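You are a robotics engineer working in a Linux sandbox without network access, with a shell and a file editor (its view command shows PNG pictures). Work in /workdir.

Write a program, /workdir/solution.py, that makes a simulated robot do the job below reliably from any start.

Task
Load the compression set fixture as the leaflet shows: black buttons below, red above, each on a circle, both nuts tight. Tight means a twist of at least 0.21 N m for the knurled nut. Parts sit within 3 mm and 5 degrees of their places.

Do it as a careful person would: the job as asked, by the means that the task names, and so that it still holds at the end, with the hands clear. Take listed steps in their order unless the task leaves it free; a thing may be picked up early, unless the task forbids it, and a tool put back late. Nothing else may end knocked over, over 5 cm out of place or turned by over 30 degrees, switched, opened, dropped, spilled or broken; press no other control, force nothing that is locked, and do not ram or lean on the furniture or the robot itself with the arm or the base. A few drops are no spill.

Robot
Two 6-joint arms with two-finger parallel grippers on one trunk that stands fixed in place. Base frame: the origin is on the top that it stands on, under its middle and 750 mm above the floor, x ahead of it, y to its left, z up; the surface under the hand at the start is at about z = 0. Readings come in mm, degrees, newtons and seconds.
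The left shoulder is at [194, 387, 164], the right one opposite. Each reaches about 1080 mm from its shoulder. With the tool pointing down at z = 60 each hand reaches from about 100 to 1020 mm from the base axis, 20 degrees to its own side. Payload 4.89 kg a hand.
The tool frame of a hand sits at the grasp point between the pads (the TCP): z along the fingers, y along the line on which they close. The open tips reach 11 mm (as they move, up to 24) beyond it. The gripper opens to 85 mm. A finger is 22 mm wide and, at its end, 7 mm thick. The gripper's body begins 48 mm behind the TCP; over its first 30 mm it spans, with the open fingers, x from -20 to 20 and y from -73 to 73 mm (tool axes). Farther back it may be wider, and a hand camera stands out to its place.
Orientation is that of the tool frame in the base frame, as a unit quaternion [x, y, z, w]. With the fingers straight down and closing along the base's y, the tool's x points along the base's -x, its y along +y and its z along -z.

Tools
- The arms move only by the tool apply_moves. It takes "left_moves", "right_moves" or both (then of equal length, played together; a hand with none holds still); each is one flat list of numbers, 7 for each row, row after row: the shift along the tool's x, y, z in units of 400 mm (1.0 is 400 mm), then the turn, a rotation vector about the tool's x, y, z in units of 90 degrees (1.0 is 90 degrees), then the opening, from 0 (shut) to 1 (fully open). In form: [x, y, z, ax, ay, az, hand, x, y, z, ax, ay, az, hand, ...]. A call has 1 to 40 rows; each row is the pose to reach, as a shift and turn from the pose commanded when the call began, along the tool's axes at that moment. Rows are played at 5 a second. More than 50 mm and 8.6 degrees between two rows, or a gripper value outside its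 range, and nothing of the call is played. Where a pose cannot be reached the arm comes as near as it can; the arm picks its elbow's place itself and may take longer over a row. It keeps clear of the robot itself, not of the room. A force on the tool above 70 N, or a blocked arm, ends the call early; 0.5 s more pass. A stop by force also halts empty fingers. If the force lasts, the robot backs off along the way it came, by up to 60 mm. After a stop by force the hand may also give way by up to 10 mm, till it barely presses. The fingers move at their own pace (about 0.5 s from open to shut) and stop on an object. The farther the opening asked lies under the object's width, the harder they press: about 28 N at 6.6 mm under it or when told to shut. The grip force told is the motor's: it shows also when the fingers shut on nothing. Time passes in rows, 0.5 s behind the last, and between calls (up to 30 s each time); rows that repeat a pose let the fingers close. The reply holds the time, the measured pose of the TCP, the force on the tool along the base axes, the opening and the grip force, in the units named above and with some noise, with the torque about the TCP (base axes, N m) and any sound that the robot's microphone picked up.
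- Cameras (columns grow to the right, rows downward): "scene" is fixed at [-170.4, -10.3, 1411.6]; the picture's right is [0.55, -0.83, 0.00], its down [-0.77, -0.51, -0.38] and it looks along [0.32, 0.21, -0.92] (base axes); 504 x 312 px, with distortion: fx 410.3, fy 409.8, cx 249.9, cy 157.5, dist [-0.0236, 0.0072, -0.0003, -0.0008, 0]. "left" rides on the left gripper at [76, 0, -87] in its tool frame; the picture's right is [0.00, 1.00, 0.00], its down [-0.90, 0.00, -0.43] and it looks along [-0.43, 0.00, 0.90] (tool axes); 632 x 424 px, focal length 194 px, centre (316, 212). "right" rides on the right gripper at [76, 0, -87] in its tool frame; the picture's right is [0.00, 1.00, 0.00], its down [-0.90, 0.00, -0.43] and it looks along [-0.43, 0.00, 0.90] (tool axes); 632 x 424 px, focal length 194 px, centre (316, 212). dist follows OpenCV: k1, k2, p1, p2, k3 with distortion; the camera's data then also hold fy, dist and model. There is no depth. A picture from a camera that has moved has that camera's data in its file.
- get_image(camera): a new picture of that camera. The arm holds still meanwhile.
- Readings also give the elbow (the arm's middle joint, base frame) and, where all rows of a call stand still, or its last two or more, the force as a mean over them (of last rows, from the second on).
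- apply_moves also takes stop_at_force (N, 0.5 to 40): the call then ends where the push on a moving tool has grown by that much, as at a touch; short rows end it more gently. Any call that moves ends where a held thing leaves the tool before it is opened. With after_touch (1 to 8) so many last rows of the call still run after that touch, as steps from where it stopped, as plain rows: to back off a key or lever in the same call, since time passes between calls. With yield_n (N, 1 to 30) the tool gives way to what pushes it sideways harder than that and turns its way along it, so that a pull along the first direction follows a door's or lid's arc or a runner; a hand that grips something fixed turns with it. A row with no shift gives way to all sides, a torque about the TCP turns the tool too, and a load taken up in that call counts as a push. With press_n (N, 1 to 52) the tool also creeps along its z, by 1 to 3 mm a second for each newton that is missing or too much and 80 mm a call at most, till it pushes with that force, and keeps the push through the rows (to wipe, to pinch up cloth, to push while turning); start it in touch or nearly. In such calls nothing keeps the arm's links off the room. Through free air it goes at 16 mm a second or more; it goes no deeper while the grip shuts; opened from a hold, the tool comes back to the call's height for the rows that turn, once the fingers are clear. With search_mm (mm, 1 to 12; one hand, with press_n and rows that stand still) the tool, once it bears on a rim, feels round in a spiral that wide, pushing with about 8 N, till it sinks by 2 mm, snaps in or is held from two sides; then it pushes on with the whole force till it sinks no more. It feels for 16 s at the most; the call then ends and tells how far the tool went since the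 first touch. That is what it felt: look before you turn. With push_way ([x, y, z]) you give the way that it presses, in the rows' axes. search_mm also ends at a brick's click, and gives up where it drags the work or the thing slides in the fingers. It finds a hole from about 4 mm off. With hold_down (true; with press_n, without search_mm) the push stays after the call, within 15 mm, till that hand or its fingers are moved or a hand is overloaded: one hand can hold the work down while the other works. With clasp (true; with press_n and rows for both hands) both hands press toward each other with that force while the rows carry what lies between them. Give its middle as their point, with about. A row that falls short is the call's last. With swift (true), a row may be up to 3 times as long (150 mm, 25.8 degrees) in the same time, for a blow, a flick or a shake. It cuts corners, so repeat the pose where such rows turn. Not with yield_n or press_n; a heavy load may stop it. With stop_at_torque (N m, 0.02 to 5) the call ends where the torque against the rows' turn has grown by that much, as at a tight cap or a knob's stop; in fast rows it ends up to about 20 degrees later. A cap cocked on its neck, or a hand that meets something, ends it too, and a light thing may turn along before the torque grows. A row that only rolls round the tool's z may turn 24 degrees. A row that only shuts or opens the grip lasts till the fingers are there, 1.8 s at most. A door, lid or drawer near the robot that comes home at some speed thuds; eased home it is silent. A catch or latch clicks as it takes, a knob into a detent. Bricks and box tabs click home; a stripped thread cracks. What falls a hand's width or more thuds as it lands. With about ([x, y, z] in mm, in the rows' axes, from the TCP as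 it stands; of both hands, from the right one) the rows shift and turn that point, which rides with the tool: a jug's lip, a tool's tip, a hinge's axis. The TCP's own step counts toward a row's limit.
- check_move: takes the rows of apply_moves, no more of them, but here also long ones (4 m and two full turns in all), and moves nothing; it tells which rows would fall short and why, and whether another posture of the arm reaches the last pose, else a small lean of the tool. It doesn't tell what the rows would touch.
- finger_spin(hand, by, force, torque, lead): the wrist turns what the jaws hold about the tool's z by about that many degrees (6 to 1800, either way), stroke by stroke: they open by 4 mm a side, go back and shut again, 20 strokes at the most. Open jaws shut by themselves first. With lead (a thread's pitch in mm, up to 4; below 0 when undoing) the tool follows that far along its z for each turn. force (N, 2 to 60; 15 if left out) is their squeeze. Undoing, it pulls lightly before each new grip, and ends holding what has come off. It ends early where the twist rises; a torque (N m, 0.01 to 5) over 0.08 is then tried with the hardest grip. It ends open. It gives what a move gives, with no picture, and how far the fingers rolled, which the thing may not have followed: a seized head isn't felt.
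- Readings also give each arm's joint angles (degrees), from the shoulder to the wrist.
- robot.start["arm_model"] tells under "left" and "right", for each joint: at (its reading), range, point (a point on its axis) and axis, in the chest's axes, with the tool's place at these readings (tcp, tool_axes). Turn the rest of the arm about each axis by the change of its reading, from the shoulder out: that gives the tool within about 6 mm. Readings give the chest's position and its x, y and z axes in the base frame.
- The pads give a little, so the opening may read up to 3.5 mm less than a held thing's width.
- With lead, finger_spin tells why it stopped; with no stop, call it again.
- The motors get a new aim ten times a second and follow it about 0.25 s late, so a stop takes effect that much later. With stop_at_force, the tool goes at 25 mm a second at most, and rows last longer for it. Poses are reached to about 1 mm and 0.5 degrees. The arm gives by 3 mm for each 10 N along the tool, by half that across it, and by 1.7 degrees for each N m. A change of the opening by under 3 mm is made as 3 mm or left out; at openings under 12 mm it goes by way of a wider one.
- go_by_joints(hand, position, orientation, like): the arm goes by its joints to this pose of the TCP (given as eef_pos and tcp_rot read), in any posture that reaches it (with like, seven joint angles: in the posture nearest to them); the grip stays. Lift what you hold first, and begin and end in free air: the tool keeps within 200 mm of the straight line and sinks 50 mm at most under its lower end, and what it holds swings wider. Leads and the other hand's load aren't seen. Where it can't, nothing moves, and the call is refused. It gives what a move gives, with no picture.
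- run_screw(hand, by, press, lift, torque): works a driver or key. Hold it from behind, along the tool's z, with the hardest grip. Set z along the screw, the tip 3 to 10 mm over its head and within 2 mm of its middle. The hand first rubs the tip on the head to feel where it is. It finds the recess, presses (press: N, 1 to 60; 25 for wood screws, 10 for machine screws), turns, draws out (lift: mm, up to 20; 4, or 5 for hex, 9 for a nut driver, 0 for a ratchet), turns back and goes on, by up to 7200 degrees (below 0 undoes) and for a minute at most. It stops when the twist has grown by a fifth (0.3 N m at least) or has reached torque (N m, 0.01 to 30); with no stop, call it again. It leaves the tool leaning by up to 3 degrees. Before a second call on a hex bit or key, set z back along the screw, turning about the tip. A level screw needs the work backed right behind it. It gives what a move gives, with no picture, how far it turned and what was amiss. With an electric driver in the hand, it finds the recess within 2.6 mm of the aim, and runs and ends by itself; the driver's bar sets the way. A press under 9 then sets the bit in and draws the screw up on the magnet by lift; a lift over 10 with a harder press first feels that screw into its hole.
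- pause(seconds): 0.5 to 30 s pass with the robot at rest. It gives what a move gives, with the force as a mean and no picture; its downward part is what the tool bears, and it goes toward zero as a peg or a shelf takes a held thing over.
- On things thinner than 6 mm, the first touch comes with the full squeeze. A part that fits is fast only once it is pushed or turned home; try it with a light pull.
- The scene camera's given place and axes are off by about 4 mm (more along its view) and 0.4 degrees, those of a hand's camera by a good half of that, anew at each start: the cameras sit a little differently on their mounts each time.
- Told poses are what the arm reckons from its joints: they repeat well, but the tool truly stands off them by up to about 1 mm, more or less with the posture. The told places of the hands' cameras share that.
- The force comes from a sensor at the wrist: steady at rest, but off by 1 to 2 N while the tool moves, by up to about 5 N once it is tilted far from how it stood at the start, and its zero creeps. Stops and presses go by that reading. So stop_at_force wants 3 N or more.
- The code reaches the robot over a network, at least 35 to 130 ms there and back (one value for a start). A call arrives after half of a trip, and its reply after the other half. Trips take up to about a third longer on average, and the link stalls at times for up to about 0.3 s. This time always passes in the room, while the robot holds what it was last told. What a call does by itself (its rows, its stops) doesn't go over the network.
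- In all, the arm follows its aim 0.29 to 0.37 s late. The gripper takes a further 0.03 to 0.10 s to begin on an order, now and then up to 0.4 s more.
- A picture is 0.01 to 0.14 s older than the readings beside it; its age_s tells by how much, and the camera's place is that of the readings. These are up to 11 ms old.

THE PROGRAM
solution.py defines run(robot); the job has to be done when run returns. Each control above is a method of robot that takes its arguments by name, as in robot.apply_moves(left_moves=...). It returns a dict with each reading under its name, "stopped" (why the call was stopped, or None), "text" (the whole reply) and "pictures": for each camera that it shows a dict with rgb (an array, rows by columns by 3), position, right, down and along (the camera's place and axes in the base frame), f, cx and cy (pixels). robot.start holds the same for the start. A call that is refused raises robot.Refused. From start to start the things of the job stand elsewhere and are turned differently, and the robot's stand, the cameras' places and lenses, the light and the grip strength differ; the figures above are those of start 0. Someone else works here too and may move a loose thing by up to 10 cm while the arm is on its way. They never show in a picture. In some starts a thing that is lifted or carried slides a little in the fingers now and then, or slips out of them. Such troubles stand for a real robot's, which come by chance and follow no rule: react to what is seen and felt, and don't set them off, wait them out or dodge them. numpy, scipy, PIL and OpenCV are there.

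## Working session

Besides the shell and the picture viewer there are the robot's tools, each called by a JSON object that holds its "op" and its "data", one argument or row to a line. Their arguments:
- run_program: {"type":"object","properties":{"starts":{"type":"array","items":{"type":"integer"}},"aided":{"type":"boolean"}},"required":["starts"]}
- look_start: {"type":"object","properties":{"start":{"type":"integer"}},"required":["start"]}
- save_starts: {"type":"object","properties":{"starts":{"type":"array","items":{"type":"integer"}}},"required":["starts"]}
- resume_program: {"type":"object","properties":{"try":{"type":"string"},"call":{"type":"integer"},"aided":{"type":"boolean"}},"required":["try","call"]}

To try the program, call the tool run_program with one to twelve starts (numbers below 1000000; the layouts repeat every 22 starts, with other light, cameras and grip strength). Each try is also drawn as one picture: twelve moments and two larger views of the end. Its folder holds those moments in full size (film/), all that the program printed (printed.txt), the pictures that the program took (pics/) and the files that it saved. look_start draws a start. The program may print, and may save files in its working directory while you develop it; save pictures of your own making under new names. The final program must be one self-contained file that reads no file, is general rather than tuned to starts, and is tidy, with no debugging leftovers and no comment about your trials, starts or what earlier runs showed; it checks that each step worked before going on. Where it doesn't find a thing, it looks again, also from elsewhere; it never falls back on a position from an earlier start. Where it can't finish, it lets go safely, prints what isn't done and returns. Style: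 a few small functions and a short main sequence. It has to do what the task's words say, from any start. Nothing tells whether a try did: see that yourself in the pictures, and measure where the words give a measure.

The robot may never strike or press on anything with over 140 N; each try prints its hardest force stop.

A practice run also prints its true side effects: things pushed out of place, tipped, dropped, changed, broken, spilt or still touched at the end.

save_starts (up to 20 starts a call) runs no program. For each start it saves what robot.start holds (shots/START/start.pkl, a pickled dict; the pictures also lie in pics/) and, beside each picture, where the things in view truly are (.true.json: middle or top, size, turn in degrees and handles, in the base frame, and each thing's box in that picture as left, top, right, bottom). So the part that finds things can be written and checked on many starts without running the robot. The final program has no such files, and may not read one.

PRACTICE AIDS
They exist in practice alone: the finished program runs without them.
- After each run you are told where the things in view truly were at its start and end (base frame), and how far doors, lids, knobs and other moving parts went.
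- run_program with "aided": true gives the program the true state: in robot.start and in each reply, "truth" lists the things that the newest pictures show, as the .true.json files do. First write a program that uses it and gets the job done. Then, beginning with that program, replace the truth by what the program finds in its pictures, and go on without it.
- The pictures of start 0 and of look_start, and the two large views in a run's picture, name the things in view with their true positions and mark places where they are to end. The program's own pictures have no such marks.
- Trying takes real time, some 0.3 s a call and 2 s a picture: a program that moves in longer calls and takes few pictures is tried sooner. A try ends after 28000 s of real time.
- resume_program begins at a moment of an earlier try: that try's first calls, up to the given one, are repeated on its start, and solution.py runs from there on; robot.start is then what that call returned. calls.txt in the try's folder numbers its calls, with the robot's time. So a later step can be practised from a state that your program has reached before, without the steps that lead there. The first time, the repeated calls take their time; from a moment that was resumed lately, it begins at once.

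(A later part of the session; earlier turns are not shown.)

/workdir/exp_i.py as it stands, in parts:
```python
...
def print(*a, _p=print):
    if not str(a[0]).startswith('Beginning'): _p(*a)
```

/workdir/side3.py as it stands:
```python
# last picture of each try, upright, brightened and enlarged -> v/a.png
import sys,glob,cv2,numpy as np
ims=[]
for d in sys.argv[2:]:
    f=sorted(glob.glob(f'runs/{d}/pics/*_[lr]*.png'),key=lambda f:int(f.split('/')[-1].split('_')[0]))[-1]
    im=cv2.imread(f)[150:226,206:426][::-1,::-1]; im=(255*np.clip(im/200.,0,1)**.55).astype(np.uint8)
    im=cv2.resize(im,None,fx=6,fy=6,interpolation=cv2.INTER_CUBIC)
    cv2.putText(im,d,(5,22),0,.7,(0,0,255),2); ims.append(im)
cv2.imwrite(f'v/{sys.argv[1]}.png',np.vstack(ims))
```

View /workdir/v/a.png

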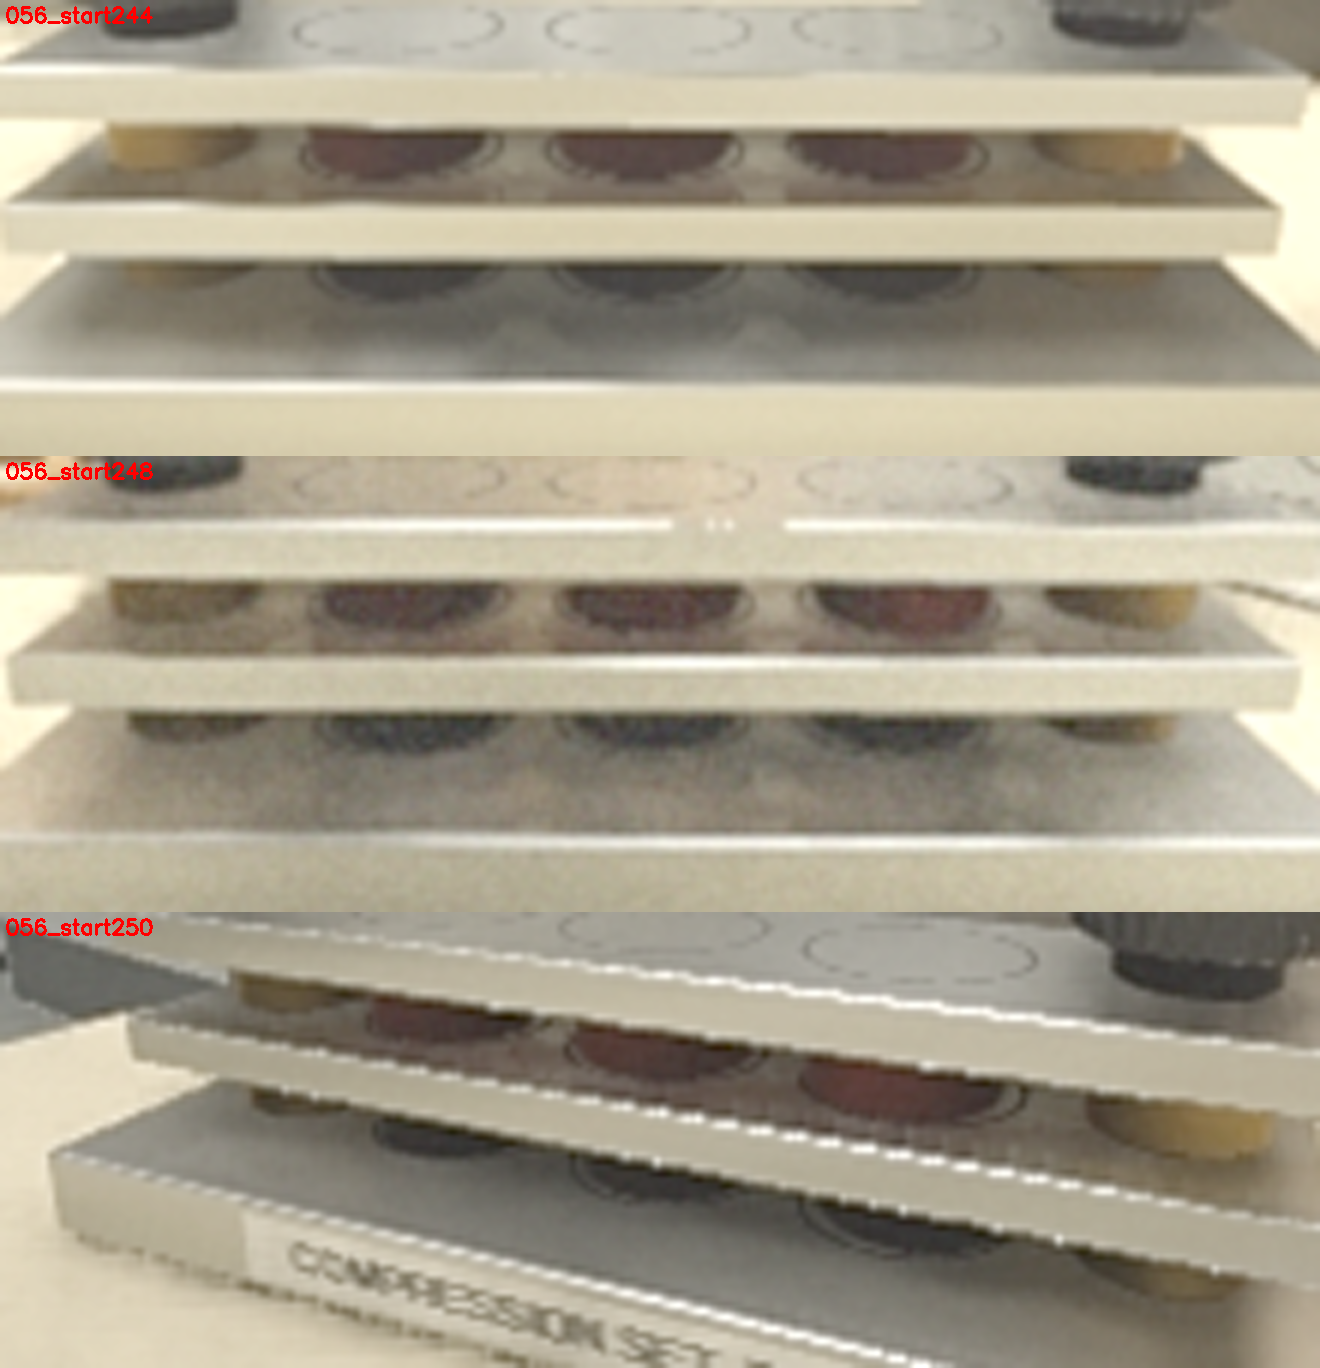

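View /workdir/v/b.png

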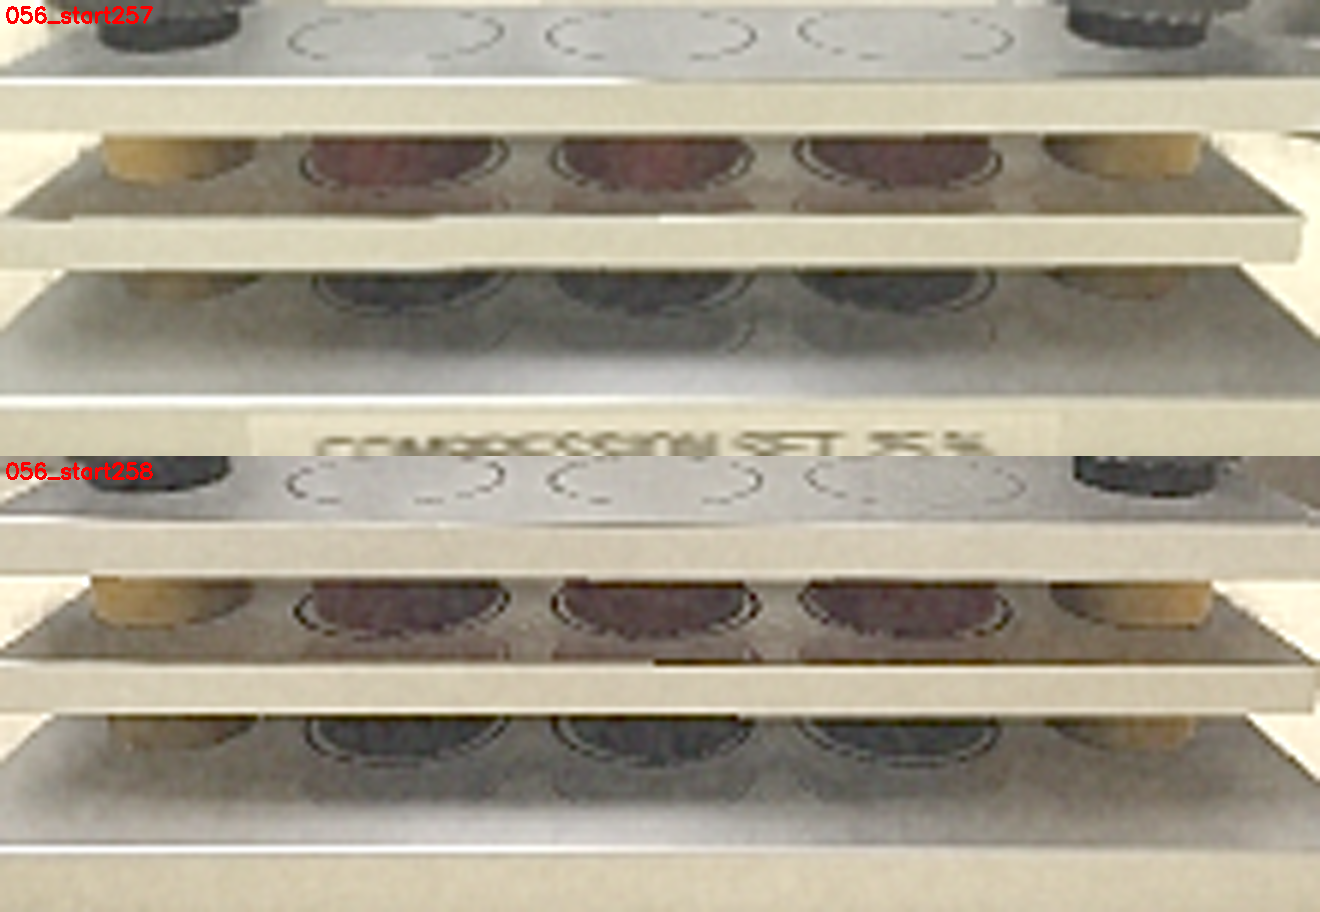

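```bash
cd /workdir && cmp solution.py final_v3.py
```

```text
(no output)
```

{"op": "run_program", "data": {
  "starts": [242,245,247,249,251,252,255,256,260,262]
}}

```text
start 242: the program ran to its end; ended at 1325 s after 753 calls; force stops 0; side effects: none; picture: runs/057_start242/film.png
truly, at the start (base frame, mm): fixture base middle [290.0, 245.0, 34.0], turned -90.0 degrees; set button middle [137.0, 277.0, 6.0], turned 77.0 degrees; set button middle [466.0, -18.0, 6.0], turned -141.0 degrees; set button middle [158.0, -69.0, 6.0], turned 26.0 degrees; spacer ring middle [408.0, -5.0, 5.0], turned -12.0 degrees; spacer ring middle [523.0, -46.0, 5.0], turned -114.0 degrees; platen middle [303.0, 462.0, 18.0], turned -73.0 degrees; set button middle [384.0, 296.0, 6.0], turned 155.0 degrees; set button middle [129.0, 147.0, 6.0], turned 118.0 degrees; set button middle [319.0, 43.0, 6.0], turned 23.0 degrees; spacer ring middle [189.0, 167.0, 5.0], turned 136.0 degrees; spacer ring middle [373.0, 41.0, 5.0], turned -45.0 degrees; platen middle [395.0, 490.0, 18.0], turned -73.0 degrees; knurled nut middle [402.0, 239.0, 9.0], turned 7.0 degrees; leaflet middle [599.0, 259.0, 133.0], turned -94.0 degrees; plate rest middle [349.0, 476.0, 7.0], turned -73.0 degrees
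truly, at the end (base frame, mm): fixture base middle [291.0, 245.0, 34.0], turned -90.0 degrees; spacer ring middle [291.0, 169.0, 42.0], turned -85.0 degrees; platen middle [291.0, 245.0, 33.0], turned 90.0 degrees; platen middle [290.0, 245.0, 54.0], turned 90.0 degrees; knurled nut middle [290.0, 321.0, 66.0], turned 166.0 degrees; knurled nut middle [291.0, 169.0, 67.0], turned -114.0 degrees; guide pin middle [415.0, -326.0, 50.0], turned -90.0 degrees; core pin middle [415.0, -378.0, 26.0], turned -90.0 degrees; leaflet middle [599.0, -460.0, 133.0], turned -90.0 degrees; rubber charge middle [380.0, -240.0, 6.0], turned -85.0 degrees; core pin middle [415.0, -430.0, 26.0], turned -90.0 degrees; inner tube middle [310.0, -265.0, 12.0], turned -90.0 degrees; pin block middle [415.0, -430.0, 10.0], turned -90.0 degrees; inner tube middle [310.0, -197.0, 12.0], turned -90.0 degrees; rubber charge middle [380.0, -152.0, 6.0], turned -94.0 degrees; core pin middle [415.0, -482.0, 26.0], turned -90.0 degrees
Beginning a step anew, as a ring did not stay in the hand.
Beginning a step anew, as a red did not stay in the hand.
Beginning a step anew, as a red had fallen over.
Beginning a step anew, as a red had fallen over.
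The fixture is loaded, and its nuts bore 0.30 and 0.40 N m.

start 245: the program ran to its end; ended at 1323 s after 724 calls; force stops 0; side effects: none; picture: runs/057_start245/film.png
truly, at the start (base frame, mm): fixture base middle [290.0, 345.0, 34.0], turned -90.0 degrees; set button middle [86.0, 2.0, 6.0], turned -87.0 degrees; set button middle [190.0, 344.0, 6.0], turned -173.0 degrees; set button middle [283.0, 43.0, 6.0], turned -99.0 degrees; spacer ring middle [447.0, 70.0, 5.0], turned 58.0 degrees; spacer ring middle [245.0, 108.0, 5.0], turned 46.0 degrees; platen middle [319.0, 605.0, 18.0], turned -69.0 degrees; set button middle [442.0, 404.0, 6.0], turned 76.0 degrees; set button middle [177.0, 446.0, 6.0], turned -50.0 degrees; set button middle [193.0, 198.0, 6.0], turned -34.0 degrees; spacer ring middle [327.0, 207.0, 5.0], turned -3.0 degrees; spacer ring middle [413.0, 343.0, 5.0], turned 158.0 degrees; platen middle [409.0, 639.0, 18.0], turned -69.0 degrees; knurled nut middle [135.0, 528.0, 9.0], turned 71.0 degrees; knurled nut middle [203.0, 261.0, 9.0], turned -152.0 degrees; rubber charge middle [380.0, -52.0, 6.0], turned -94.0 degrees
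truly, at the end (base frame, mm): fixture base middle [289.0, 345.0, 34.0], turned -90.0 degrees; set button middle [289.0, 385.0, 23.0], turned -170.0 degrees; set button middle [290.0, 345.0, 23.0], turned 142.0 degrees; set button middle [289.0, 304.0, 23.0], turned -9.0 degrees; spacer ring middle [289.0, 269.0, 42.0], turned 13.0 degrees; spacer ring middle [289.0, 421.0, 22.0], turned 77.0 degrees; platen middle [289.0, 345.0, 33.0], turned -90.0 degrees; set button middle [289.0, 304.0, 43.0], turned 122.0 degrees; set button middle [289.0, 385.0, 43.0], turned -125.0 degrees; set button middle [289.0, 345.0, 43.0], turned -49.0 degrees; spacer ring middle [289.0, 421.0, 42.0], turned 133.0 degrees; spacer ring middle [290.0, 269.0, 22.0], turned 84.0 degrees; platen middle [289.0, 345.0, 53.0], turned -90.0 degrees; knurled nut middle [289.0, 421.0, 66.0], turned -31.0 degrees; knurled nut middle [290.0, 269.0, 66.0], turned -12.0 degrees; guide pin middle [415.0, -226.0, 50.0], turned -90.0 degrees
The fixture is loaded, and its nuts bore 0.48 and 0.33 N m.

start 247: the program ran to its end; ended at 1209 s after 676 calls; force stops 0; side effects: none; picture: runs/057_start247/film.png
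truly, at the start (base frame, mm): fixture base middle [332.0, 337.0, 34.0], turned -91.0 degrees; set button middle [190.0, 309.0, 6.0], turned 157.0 degrees; set button middle [437.0, 78.0, 6.0], turned -162.0 degrees; set button middle [166.0, 113.0, 6.0], turned -112.0 degrees; spacer ring middle [423.0, 307.0, 5.0], turned 83.0 degrees; spacer ring middle [192.0, 363.0, 5.0], turned -120.0 degrees; platen middle [231.0, 620.0, 18.0], turned -90.0 degrees; set button middle [255.0, 298.0, 6.0], turned 18.0 degrees; set button middle [253.0, 370.0, 6.0], turned -159.0 degrees; set button middle [152.0, 4.0, 6.0], turned 155.0 degrees; spacer ring middle [407.0, 425.0, 5.0], turned 19.0 degrees; spacer ring middle [259.0, 227.0, 5.0], turned 84.0 degrees; platen middle [327.0, 621.0, 18.0], turned -90.0 degrees; knurled nut middle [395.0, 508.0, 9.0], turned -134.0 degrees; knurled nut middle [211.0, 167.0, 9.0], turned 88.0 degrees; rubber charge middle [380.0, -52.0, 6.0], turned -94.0 degrees
truly, at the end (base frame, mm): fixture base middle [332.0, 337.0, 34.0], turned -91.0 degrees; set button middle [333.0, 378.0, 23.0], turned 125.0 degrees; set button middle [331.0, 297.0, 23.0], turned 138.0 degrees; set button middle [332.0, 338.0, 23.0], turned 38.0 degrees; spacer ring middle [331.0, 261.0, 22.0], turned 82.0 degrees; spacer ring middle [333.0, 413.0, 42.0], turned -167.0 degrees; platen middle [331.0, 337.0, 53.0], turned -91.0 degrees; set button middle [331.0, 298.0, 43.0], turned 77.0 degrees; set button middle [331.0, 338.0, 43.0], turned 141.0 degrees; set button middle [332.0, 378.0, 43.0], turned -20.0 degrees; spacer ring middle [333.0, 413.0, 22.0], turned -11.0 degrees; spacer ring middle [330.0, 261.0, 42.0], turned 67.0 degrees; platen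 middle [331.0, 337.0, 33.0], turned -91.0 degrees; knurled nut middle [330.0, 261.0, 66.0], turned 28.0 degrees; knurled nut middle [333.0, 413.0, 66.0], turned 136.0 degrees; guide pin middle [415.0, -226.0, 50.0], turned -90.0 degrees
Beginning a step anew, as a red did not stay in the hand.
Beginning a step anew, as a red did not stay in the hand.
The fixture is loaded, and its nuts bore 0.59 and 0.75 N m.

start 249: the program ran to its end; ended at 1290 s after 716 calls; force stops 0; side effects: none; picture: runs/057_start249/film.png
truly, at the start (base frame, mm): fixture base middle [306.0, 402.0, 34.0], turned 25.0 degrees; set button middle [579.0, 130.0, 6.0], turned 159.0 degrees; set button middle [199.0, 105.0, 6.0], turned -176.0 degrees; set button middle [341.0, 135.0, 6.0], turned -167.0 degrees; spacer ring middle [575.0, 56.0, 5.0], turned -102.0 degrees; spacer ring middle [356.0, 205.0, 5.0], turned -133.0 degrees; platen middle [254.0, 638.0, 18.0], turned -96.0 degrees; set button middle [396.0, 55.0, 6.0], turned -82.0 degrees; set button middle [148.0, 361.0, 6.0], turned -95.0 degrees; set button middle [291.0, 30.0, 6.0], turned -89.0 degrees; spacer ring middle [448.0, 51.0, 5.0], turned -61.0 degrees; spacer ring middle [200.0, 50.0, 5.0], turned -31.0 degrees; platen middle [350.0, 628.0, 18.0], turned -96.0 degrees; knurled nut middle [421.0, 528.0, 9.0], turned 11.0 degrees; knurled nut middle [266.0, 241.0, 9.0], turned -23.0 degrees; rubber charge middle [380.0, -52.0, 6.0], turned -94.0 degrees
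truly, at the end (base frame, mm): fixture base middle [306.0, 402.0, 34.0], turned 25.0 degrees; platen middle [307.0, 402.0, 33.0], turned -155.0 degrees; platen middle [306.0, 401.0, 53.0], turned -155.0 degrees; knurled nut middle [375.0, 434.0, 67.0], turned -118.0 degrees; knurled nut middle [237.0, 369.0, 66.0], turned -19.0 degrees; guide pin middle [415.0, -226.0, 50.0], turned -90.0 degrees; leaflet middle [599.0, -360.0, 133.0], turned -90.0 degrees; core pin middle [415.0, -278.0, 26.0], turned -90.0 degrees; core pin middle [415.0, -330.0, 26.0], turned -90.0 degrees; guide pin middle [415.0, -434.0, 50.0], turned -90.0 degrees; core pin middle [415.0, -382.0, 26.0], turned -90.0 degrees; pin block middle [415.0, -330.0, 10.0], turned -90.0 degrees; mould base middle [290.0, -330.0, 12.0], turned -90.0 degrees; rubber charge middle [380.0, -140.0, 6.0], turned -85.0 degrees; inner tube middle [310.0, -165.0, 12.0], turned -90.0 degrees; inner tube middle [310.0, -97.0, 12.0], turned -90.0 degrees
Beginning a step anew, as a red did not stay in the hand.
The fixture is loaded, and its nuts bore 0.36 and 0.59 N m.

start 251: the program ran to its end; ended at 1149 s after 616 calls; force stops 0; side effects: none; picture: runs/057_start251/film.png
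truly, at the start (base frame, mm): fixture base middle [295.0, 198.0, 34.0], turned -87.0 degrees; set button middle [408.0, 283.0, 6.0], turned -147.0 degrees; set button middle [568.0, -37.0, 6.0], turned 172.0 degrees; spacer ring middle [369.0, -64.0, 5.0], turned 25.0 degrees; spacer ring middle [208.0, 248.0, 5.0], turned -99.0 degrees; platen middle [281.0, 461.0, 18.0], turned -60.0 degrees; set button middle [183.0, 11.0, 6.0], turned 93.0 degrees; set button middle [353.0, 43.0, 6.0], turned 177.0 degrees; spacer ring middle [447.0, 63.0, 5.0], turned -98.0 degrees; spacer ring middle [316.0, -15.0, 5.0], turned -9.0 degrees; platen middle [364.0, 509.0, 18.0], turned -60.0 degrees; knurled nut middle [148.0, 314.0, 9.0], turned 17.0 degrees; knurled nut middle [448.0, 215.0, 9.0], turned 50.0 degrees; leaflet middle [603.0, 359.0, 133.0], turned -92.0 degrees; plate rest middle [322.0, 485.0, 7.0], turned -60.0 degrees; rubber charge middle [380.0, -152.0, 6.0], turned -94.0 degrees
truly, at the end (base frame, mm): fixture base middle [295.0, 198.0, 34.0], turned -87.0 degrees; platen middle [294.0, 198.0, 54.0], turned -87.0 degrees; platen middle [294.0, 198.0, 33.0], turned 93.0 degrees; knurled nut middle [291.0, 274.0, 66.0], turned -58.0 degrees; knurled nut middle [298.0, 122.0, 67.0], turned -15.0 degrees; guide pin middle [415.0, -326.0, 50.0], turned -90.0 degrees; core pin middle [415.0, -378.0, 26.0], turned -90.0 degrees; leaflet middle [599.0, -460.0, 133.0], turned -90.0 degrees; rubber charge middle [380.0, -240.0, 6.0], turned -85.0 degrees; core pin middle [415.0, -430.0, 26.0], turned -90.0 degrees; inner tube middle [310.0, -265.0, 12.0], turned -90.0 degrees; pin block middle [415.0, -430.0, 10.0], turned -90.0 degrees; inner tube middle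 [310.0, -197.0, 12.0], turned -90.0 degrees; rubber charge middle [380.0, -152.0, 6.0], turned -94.0 degrees; core pin middle [415.0, -482.0, 26.0], turned -90.0 degrees; guide pin middle [415.0, -534.0, 50.0], turned -90.0 degrees
The fixture is loaded, and its nuts bore 0.34 and 0.34 N m.

start 252: the program ran to its end; ended at 1139 s after 646 calls; force stops 0; side effects: none; picture: runs/057_start252/film.png
truly, at the start (base frame, mm): fixture base middle [290.0, 245.0, 34.0], turned -90.0 degrees; set button middle [408.0, 182.0, 6.0], turned 164.0 degrees; set button middle [183.0, 179.0, 6.0], turned 85.0 degrees; set button middle [511.0, -15.0, 6.0], turned -148.0 degrees; spacer ring middle [198.0, 294.0, 5.0], turned -125.0 degrees; spacer ring middle [185.0, 230.0, 5.0], turned 62.0 degrees; platen middle [319.0, 480.0, 18.0], turned -57.0 degrees; set button middle [207.0, 396.0, 6.0], turned 75.0 degrees; set button middle [259.0, -13.0, 6.0], turned -54.0 degrees; set button middle [168.0, 110.0, 6.0], turned -49.0 degrees; spacer ring middle [453.0, 243.0, 5.0], turned -148.0 degrees; spacer ring middle [314.0, 46.0, 5.0], turned 165.0 degrees; platen middle [400.0, 532.0, 18.0], turned -57.0 degrees; knurled nut middle [393.0, 31.0, 9.0], turned -77.0 degrees; knurled nut middle [86.0, 88.0, 9.0], turned -163.0 degrees; inner tube middle [310.0, -129.0, 12.0], turned -90.0 degrees
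truly, at the end (base frame, mm): fixture base middle [289.0, 244.0, 34.0], turned -90.0 degrees; spacer ring middle [288.0, 319.0, 42.0], turned -139.0 degrees; spacer ring middle [289.0, 168.0, 42.0], turned 77.0 degrees; platen middle [289.0, 244.0, 53.0], turned 90.0 degrees; set button middle [290.0, 205.0, 43.0], turned -49.0 degrees; platen middle [289.0, 244.0, 33.0], turned 90.0 degrees; knurled nut middle [290.0, 168.0, 66.0], turned 140.0 degrees; knurled nut middle [289.0, 320.0, 66.0], turned -44.0 degrees; guide pin middle [415.0, -326.0, 50.0], turned -90.0 degrees; core pin middle [415.0, -378.0, 26.0], turned -90.0 degrees; leaflet middle [599.0, -460.0, 133.0], turned -90.0 degrees; rubber charge middle [380.0, -240.0, 6.0], turned -85.0 degrees; core pin middle [415.0, -430.0, 26.0], turned -90.0 degrees; inner tube middle [310.0, -265.0, 12.0], turned -90.0 degrees; pin block middle [415.0, -430.0, 10.0], turned -90.0 degrees; inner tube middle [310.0, -197.0, 12.0], turned -90.0 degrees
Beginning a step anew, as a black button is off its circle.
The fixture is loaded, and its nuts bore 0.31 and 0.36 N m.

start 255: the program ran to its end; ended at 1220 s after 668 calls; force stops 0; side effects: none; picture: runs/057_start255/film.png
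truly, at the start (base frame, mm): fixture base middle [295.0, 373.0, 34.0], turned 105.0 degrees; set button middle [314.0, 203.0, 6.0], turned -132.0 degrees; set button middle [194.0, 230.0, 6.0], turned -96.0 degrees; set button middle [159.0, 313.0, 6.0], turned -131.0 degrees; spacer ring middle [327.0, 124.0, 5.0], turned -19.0 degrees; spacer ring middle [515.0, 2.0, 5.0], turned -103.0 degrees; platen middle [221.0, 625.0, 18.0], turned -92.0 degrees; set button middle [275.0, 38.0, 6.0], turned -154.0 degrees; set button middle [444.0, 316.0, 6.0], turned -149.0 degrees; set button middle [413.0, 231.0, 6.0], turned 171.0 degrees; spacer ring middle [367.0, 63.0, 5.0], turned -84.0 degrees; platen middle [317.0, 622.0, 18.0], turned -92.0 degrees; knurled nut middle [422.0, 609.0, 9.0], turned -19.0 degrees; knurled nut middle [405.0, 381.0, 9.0], turned -160.0 degrees; rubber charge middle [380.0, -52.0, 6.0], turned -94.0 degrees; plate rest middle [269.0, 623.0, 7.0], turned -92.0 degrees
truly, at the end (base frame, mm): fixture base middle [294.0, 373.0, 34.0], turned 105.0 degrees; set button middle [305.0, 334.0, 23.0], turned -176.0 degrees; set button middle [295.0, 373.0, 23.0], turned -95.0 degrees; set button middle [284.0, 412.0, 23.0], turned -130.0 degrees; spacer ring middle [315.0, 300.0, 22.0], turned -34.0 degrees; platen middle [294.0, 373.0, 33.0], turned 106.0 degrees; set button middle [295.0, 373.0, 43.0], turned -9.0 degrees; set button middle [284.0, 412.0, 43.0], turned -77.0 degrees; set button middle [305.0, 335.0, 43.0], turned 96.0 degrees; spacer ring middle [274.0, 446.0, 42.0], turned -176.0 degrees; spacer ring middle [315.0, 299.0, 42.0], turned -68.0 degrees; platen middle [294.0, 373.0, 54.0], turned -75.0 degrees; knurled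 nut middle [314.0, 299.0, 67.0], turned -68.0 degrees; knurled nut middle [274.0, 446.0, 66.0], turned -16.0 degrees; guide pin middle [415.0, -226.0, 50.0], turned -90.0 degrees; leaflet middle [599.0, -360.0, 133.0], turned -90.0 degrees
Beginning a step anew, as a black did not stay in the hand.
The fixture is loaded, and its nuts bore 0.30 and 0.42 N m.

start 256: the program ran to its end; ended at 1334 s after 701 calls; force stops 0; side effects: none; picture: runs/057_start256/film.png
truly, at the start (base frame, mm): fixture base middle [290.0, 345.0, 34.0], turned -90.0 degrees; set button middle [405.0, 108.0, 6.0], turned 35.0 degrees; set button middle [394.0, 228.0, 6.0], turned 150.0 degrees; spacer ring middle [213.0, 74.0, 5.0], turned -157.0 degrees; spacer ring middle [44.0, 106.0, 5.0], turned 75.0 degrees; platen middle [279.0, 638.0, 18.0], turned -126.0 degrees; set button middle [399.0, 394.0, 6.0], turned 34.0 degrees; set button middle [364.0, 164.0, 6.0], turned 122.0 degrees; set button middle [414.0, 19.0, 6.0], turned 71.0 degrees; spacer ring middle [184.0, 322.0, 5.0], turned 49.0 degrees; spacer ring middle [505.0, 37.0, 5.0], turned -4.0 degrees; platen middle [356.0, 581.0, 18.0], turned -126.0 degrees; knurled nut middle [550.0, 154.0, 9.0], turned 137.0 degrees; knurled nut middle [278.0, 184.0, 9.0], turned -25.0 degrees; leaflet middle [551.0, 472.0, 133.0], turned -90.0 degrees; plate rest middle [317.0, 609.0, 7.0], turned -126.0 degrees
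truly, at the end (base frame, mm): fixture base middle [289.0, 345.0, 34.0], turned -90.0 degrees; set button middle [289.0, 385.0, 23.0], turned -27.0 degrees; set button middle [289.0, 305.0, 23.0], turned 128.0 degrees; set button middle [289.0, 345.0, 23.0], turned 61.0 degrees; spacer ring middle [290.0, 421.0, 22.0], turned -126.0 degrees; spacer ring middle [289.0, 269.0, 42.0], turned 120.0 degrees; platen middle [289.0, 345.0, 54.0], turned -90.0 degrees; set button middle [288.0, 384.0, 43.0], turned 51.0 degrees; set button middle [289.0, 305.0, 43.0], turned 137.0 degrees; set button middle [288.0, 345.0, 43.0], turned 101.0 degrees; spacer ring middle [289.0, 421.0, 42.0], turned 17.0 degrees; spacer ring middle [290.0, 269.0, 22.0], turned -58.0 degrees; platen middle [289.0, 345.0, 33.0], turned -90.0 degrees; knurled nut middle [289.0, 269.0, 67.0], turned 32.0 degrees; knurled nut middle [289.0, 421.0, 67.0], turned -60.0 degrees; guide pin middle [415.0, -226.0, 50.0], turned -90.0 degrees
Beginning a step anew, as a black did not stay in the hand.
Beginning a step anew, as a black had fallen over.
Beginning a step anew, as a black had fallen over.
The fixture is loaded, and its nuts bore 0.39 and 0.60 N m.

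start 260: the program ran to its end; ended at 1185 s after 694 calls; force stops 0; side effects: none; picture: runs/057_start260/film.png
truly, at the start (base frame, mm): fixture base middle [290.0, 345.0, 34.0], turned -90.0 degrees; set button middle [321.0, 183.0, 6.0], turned 178.0 degrees; set button middle [523.0, 57.0, 6.0], turned 89.0 degrees; set button middle [283.0, 128.0, 6.0], turned -8.0 degrees; spacer ring middle [216.0, 440.0, 5.0], turned -105.0 degrees; spacer ring middle [104.0, 187.0, 5.0], turned 69.0 degrees; platen middle [273.0, 567.0, 18.0], turned -93.0 degrees; set button middle [385.0, 91.0, 6.0], turned -90.0 degrees; set button middle [175.0, 84.0, 6.0], turned -130.0 degrees; set button middle [441.0, 6.0, 6.0], turned -45.0 degrees; spacer ring middle [179.0, 391.0, 5.0], turned 116.0 degrees; spacer ring middle [375.0, 143.0, 5.0], turned -78.0 degrees; platen middle [368.0, 562.0, 18.0], turned -93.0 degrees; knurled nut middle [172.0, 310.0, 9.0], turned -75.0 degrees; knurled nut middle [215.0, 167.0, 9.0], turned -19.0 degrees; inner tube middle [310.0, -29.0, 12.0], turned -90.0 degrees
truly, at the end (base frame, mm): fixture base middle [289.0, 345.0, 34.0], turned -90.0 degrees; spacer ring middle [288.0, 269.0, 42.0], turned -105.0 degrees; platen middle [289.0, 345.0, 53.0], turned 89.0 degrees; spacer ring middle [289.0, 269.0, 22.0], turned -79.0 degrees; platen middle [289.0, 345.0, 33.0], turned -91.0 degrees; knurled nut middle [290.0, 421.0, 66.0], turned 177.0 degrees; knurled nut middle [289.0, 269.0, 67.0], turned -81.0 degrees; guide pin middle [415.0, -226.0, 50.0], turned -90.0 degrees; leaflet middle [599.0, -360.0, 133.0], turned -90.0 degrees; core pin middle [415.0, -278.0, 26.0], turned -90.0 degrees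; core pin middle [415.0, -330.0, 26.0], turned -90.0 degrees; guide pin middle [415.0, -434.0, 50.0], turned -90.0 degrees; core pin middle [415.0, -382.0, 26.0], turned -90.0 degrees; pin block middle [415.0, -330.0, 10.0], turned -90.0 degrees; mould base middle [290.0, -330.0, 12.0], turned -90.0 degrees; rubber charge middle [380.0, -140.0, 6.0], turned -85.0 degrees
The fixture is loaded, and its nuts bore 0.43 and 0.35 N m.

start 262: the program ran to its end; ended at 1203 s after 696 calls; force stops 0; side effects: none; picture: runs/057_start262/film.png
truly, at the start (base frame, mm): fixture base middle [290.0, 345.0, 34.0], turned -90.0 degrees; set button middle [196.0, 63.0, 6.0], turned -71.0 degrees; set button middle [374.0, 219.0, 6.0], turned -55.0 degrees; set button middle [453.0, 237.0, 6.0], turned -1.0 degrees; spacer ring middle [120.0, 300.0, 5.0], turned -163.0 degrees; spacer ring middle [184.0, 408.0, 5.0], turned -71.0 degrees; platen middle [262.0, 568.0, 18.0], turned -74.0 degrees; set button middle [385.0, 444.0, 6.0], turned 60.0 degrees; set button middle [187.0, 267.0, 6.0], turned -55.0 degrees; set button middle [123.0, 145.0, 6.0], turned -104.0 degrees; spacer ring middle [471.0, 323.0, 5.0], turned -74.0 degrees; spacer ring middle [321.0, 79.0, 5.0], turned 63.0 degrees; platen middle [354.0, 594.0, 18.0], turned -74.0 degrees; knurled nut middle [162.0, 352.0, 9.0], turned -71.0 degrees; knurled nut middle [439.0, 614.0, 9.0], turned -85.0 degrees; inner tube middle [310.0, -29.0, 12.0], turned -90.0 degrees
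truly, at the end (base frame, mm): fixture base middle [290.0, 345.0, 34.0], turned -90.0 degrees; spacer ring middle [290.0, 269.0, 42.0], turned 167.0 degrees; platen middle [290.0, 345.0, 53.0], turned -90.0 degrees; spacer ring middle [290.0, 268.0, 22.0], turned -119.0 degrees; platen middle [290.0, 345.0, 33.0], turned 90.0 degrees; knurled nut middle [290.0, 421.0, 67.0], turned -99.0 degrees; knurled nut middle [290.0, 269.0, 66.0], turned -57.0 degrees; guide pin middle [415.0, -226.0, 50.0], turned -90.0 degrees; leaflet middle [599.0, -360.0, 133.0], turned -90.0 degrees; core pin middle [415.0, -278.0, 26.0], turned -90.0 degrees; core pin middle [415.0, -330.0, 26.0], turned -90.0 degrees; guide pin middle [415.0, -434.0, 50.0], turned -90.0 degrees; core pin middle [415.0, -382.0, 26.0], turned -90.0 degrees; pin block middle [415.0, -330.0, 10.0], turned -90.0 degrees; mould base middle [290.0, -330.0, 12.0], turned -90.0 degrees; rubber charge middle [380.0, -140.0, 6.0], turned -85.0 degrees
Beginning a step anew, as a ring did not stay in the hand.
Beginning a step anew, as a platen did not stay in the hand.
Beginning a step anew, as a platen did not stay in the hand.
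The fixture is loaded, and its nuts bore 0.46 and 0.33 N m.
```

```bash
cd /workdir && cmp solution.py final_v3.py && python3 side3.py a 057_start242 057_start249 057_start251 && python3 side3.py b 057_start252 057_start260 057_start262; for d in runs/05[567]_start*; do echo "$(basename $d) $(grep -c 'did not stay' $d/printed.txt) $(grep -c 'fallen over' $d/printed.txt) $(tail -1 $d/printed.txt)"; done; cat runs/05[567]_start*/printed.txt | grep Beginning | sort | uniq -c
```

```text
055_start243 1 0 The fixture is loaded, and its nuts bore 0.39 and 0.37 N m.
055_start253 0 0 The fixture is loaded, and its nuts bore 0.53 and 0.51 N m.
055_start259 1 0 The fixture is loaded, and its nuts bore 0.30 and 0.40 N m.
055_start261 0 0 The fixture is loaded, and its nuts bore 0.29 and 0.46 N m.
055_start263 3 1 The fixture is loaded, and its nuts bore 0.36 and 0.29 N m.
055_start298 1 0 The fixture is loaded, and its nuts bore 0.47 and 0.33 N m.
056_start244 0 0 The fixture is loaded, and its nuts bore 0.36 and 0.42 N m.
056_start246 2 0 The fixture is loaded, and its nuts bore 0.41 and 0.34 N m.
056_start248 1 0 The fixture is loaded, and its nuts bore 0.47 and 0.55 N m.
056_start250 3 0 The fixture is loaded, and its nuts bore 0.37 and 0.50 N m.
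056_start257 0 0 The fixture is loaded, and its nuts bore 0.30 and 0.32 N m.
056_start258 1 0 The fixture is loaded, and its nuts bore 0.30 and 0.35 N m.
057_start242 2 2 The fixture is loaded, and its nuts bore 0.30 and 0.40 N m.
057_start245 0 0 The fixture is loaded, and its nuts bore 0.48 and 0.33 N m.
057_start247 2 0 The fixture is loaded, and its nuts bore 0.59 and 0.75 N m.
057_start249 1 0 The fixture is loaded, and its nuts bore 0.36 and 0.59 N m.
057_start251 0 0 The fixture is loaded, and its nuts bore 0.34 and 0.34 N m.
057_start252 0 0 The fixture is loaded, and its nuts bore 0.31 and 0.36 N m.
057_start255 1 0 The fixture is loaded, and its nuts bore 0.30 and 0.42 N m.
057_start256 1 2 The fixture is loaded, and its nuts bore 0.39 and 0.60 N m.
057_start260 0 0 The fixture is loaded, and its nuts bore 0.43 and 0.35 N m.
057_start262 3 0 The fixture is loaded, and its nuts bore 0.46 and 0.33 N m.
      1 Beginning a step anew, as a black button is off its circle.
      3 Beginning a step anew, as a black did not stay in the hand.
      2 Beginning a step anew, as a black had fallen over.
      2 Beginning a step anew, as a nut did not stay in the hand.
      1 Beginning a step anew, as a nut had fallen over.
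      1 Beginning a step anew, as a platen cannot be reached.
      4 Beginning a step anew, as a platen did not stay in the hand.
      1 Beginning a step anew, as a platen lies too near the robot to be lifted.
      7 Beginning a step anew, as a red did not stay in the hand.
      2 Beginning a step anew, as a red had fallen over.
      7 Beginning a step anew, as a ring did not stay in the hand.
      1 Beginning a step anew, as a ring is not where it was.
      1 Beginning a step anew, as no nut lay within easy reach.
      1 Beginning a step anew, as something is in the fingers' way.
      3 Beginning a step anew, as there is no room to turn a nut.
```

View /workdir/v/a.png

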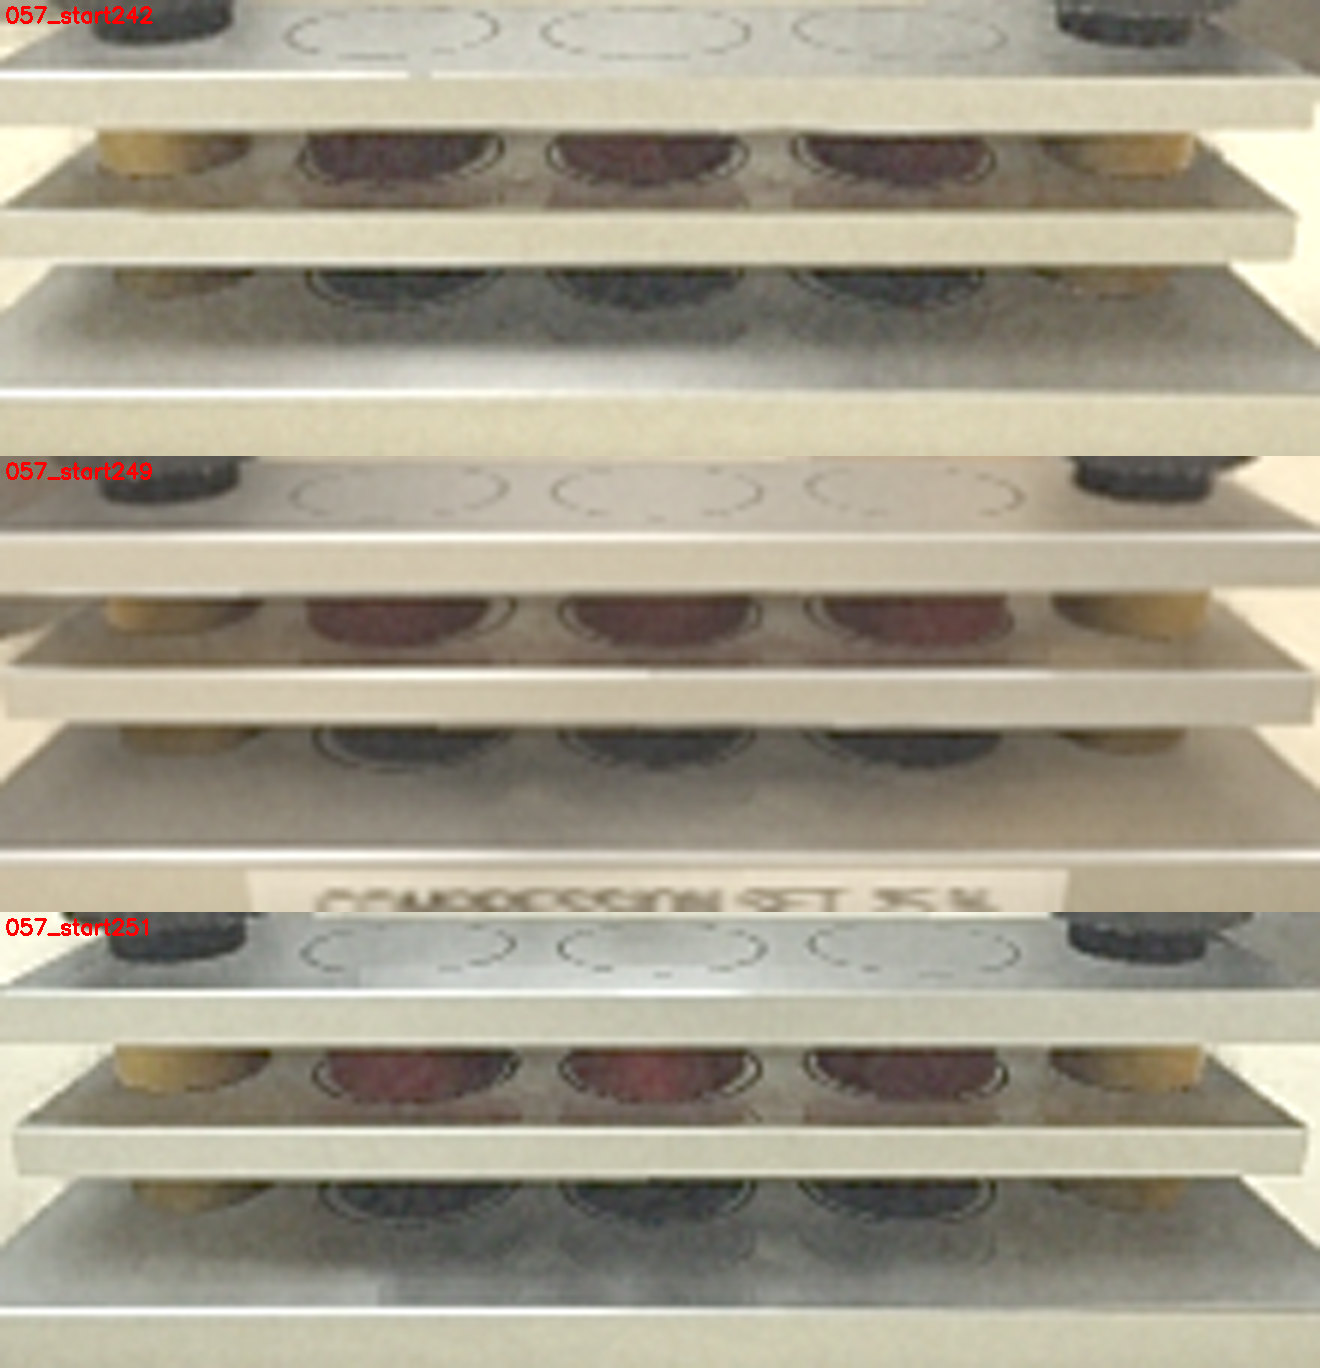

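View /workdir/v/b.png

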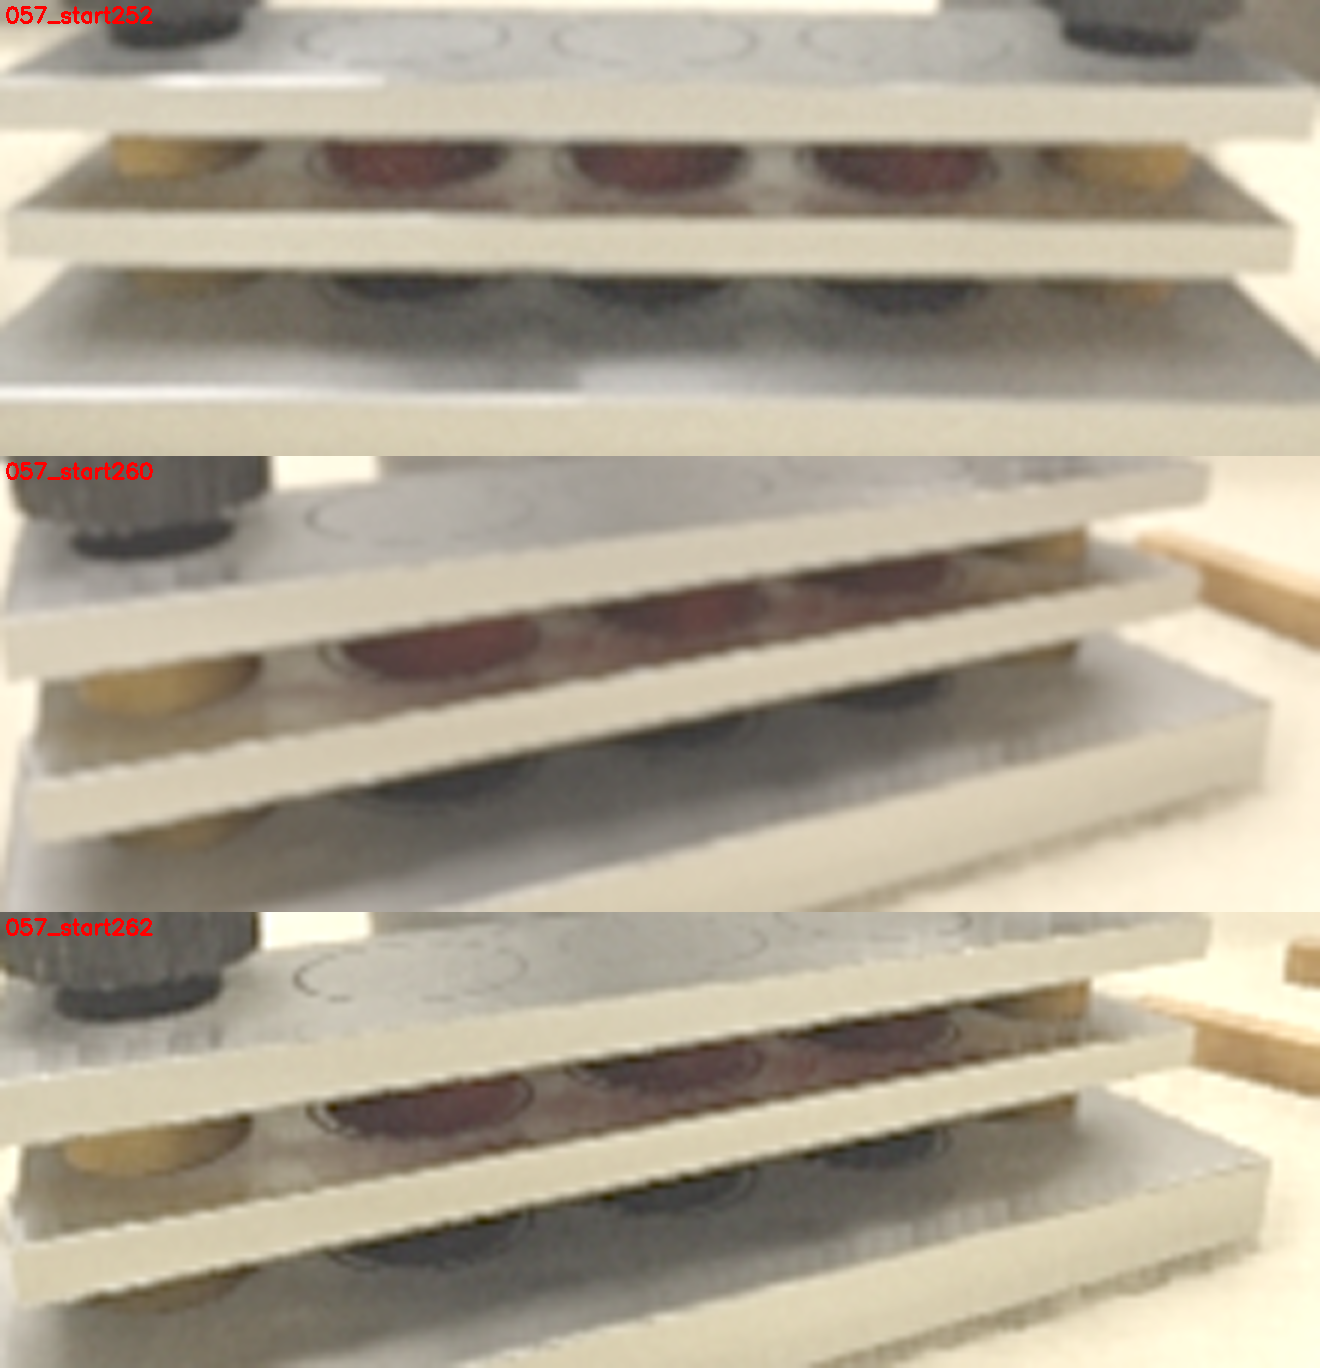

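```bash
cd /workdir && for s in 057_start249 057_start260 057_start252 055_start253 056_start250; do echo $s; grep get_image runs/$s/calls.txt | tail -1 | cut -c1-150; done; tail -4 runs/057_start249/calls.txt | cut -c1-150
cat > solution.py <<'E'
import numpy as np
def run(robot):
    seen = {}
    for camera in ("left", "right"):
        for t in robot.get_image(camera=camera).get("truth") or []:
            seen[t["name"], tuple(t["centre"])] = t
    base = [t for t in seen.values() if t["name"] == "fixture base"][0]
    a = np.radians(base["yaw"]); R = np.array([[np.cos(a), np.sin(a)], [-np.sin(a), np.cos(a)]])
    for t in sorted(seen.values(), key=lambda t: t["centre"][2]):
        q = R @ (np.array(t["centre"][:2]) - base["centre"][:2])
        if abs(q[0]) < 100 and abs(q[1]) < 40:
            print(t["name"], "z", t["centre"][2], "along, across", q.round(1), "tilt", t.get("tilt"))
E
```

```text
057_start249
711 1280.6 s get_image
057_start260
689 1174.4 s get_image
057_start252
641 1128.1 s get_image
055_start253
643 1206.2 s get_image
056_start250
727 1187.5 s get_image
713 1284.3 s apply_moves
714 1287.3 s apply_moves
715 1289.0 s apply_moves
716 1290.3 s apply_moves
```

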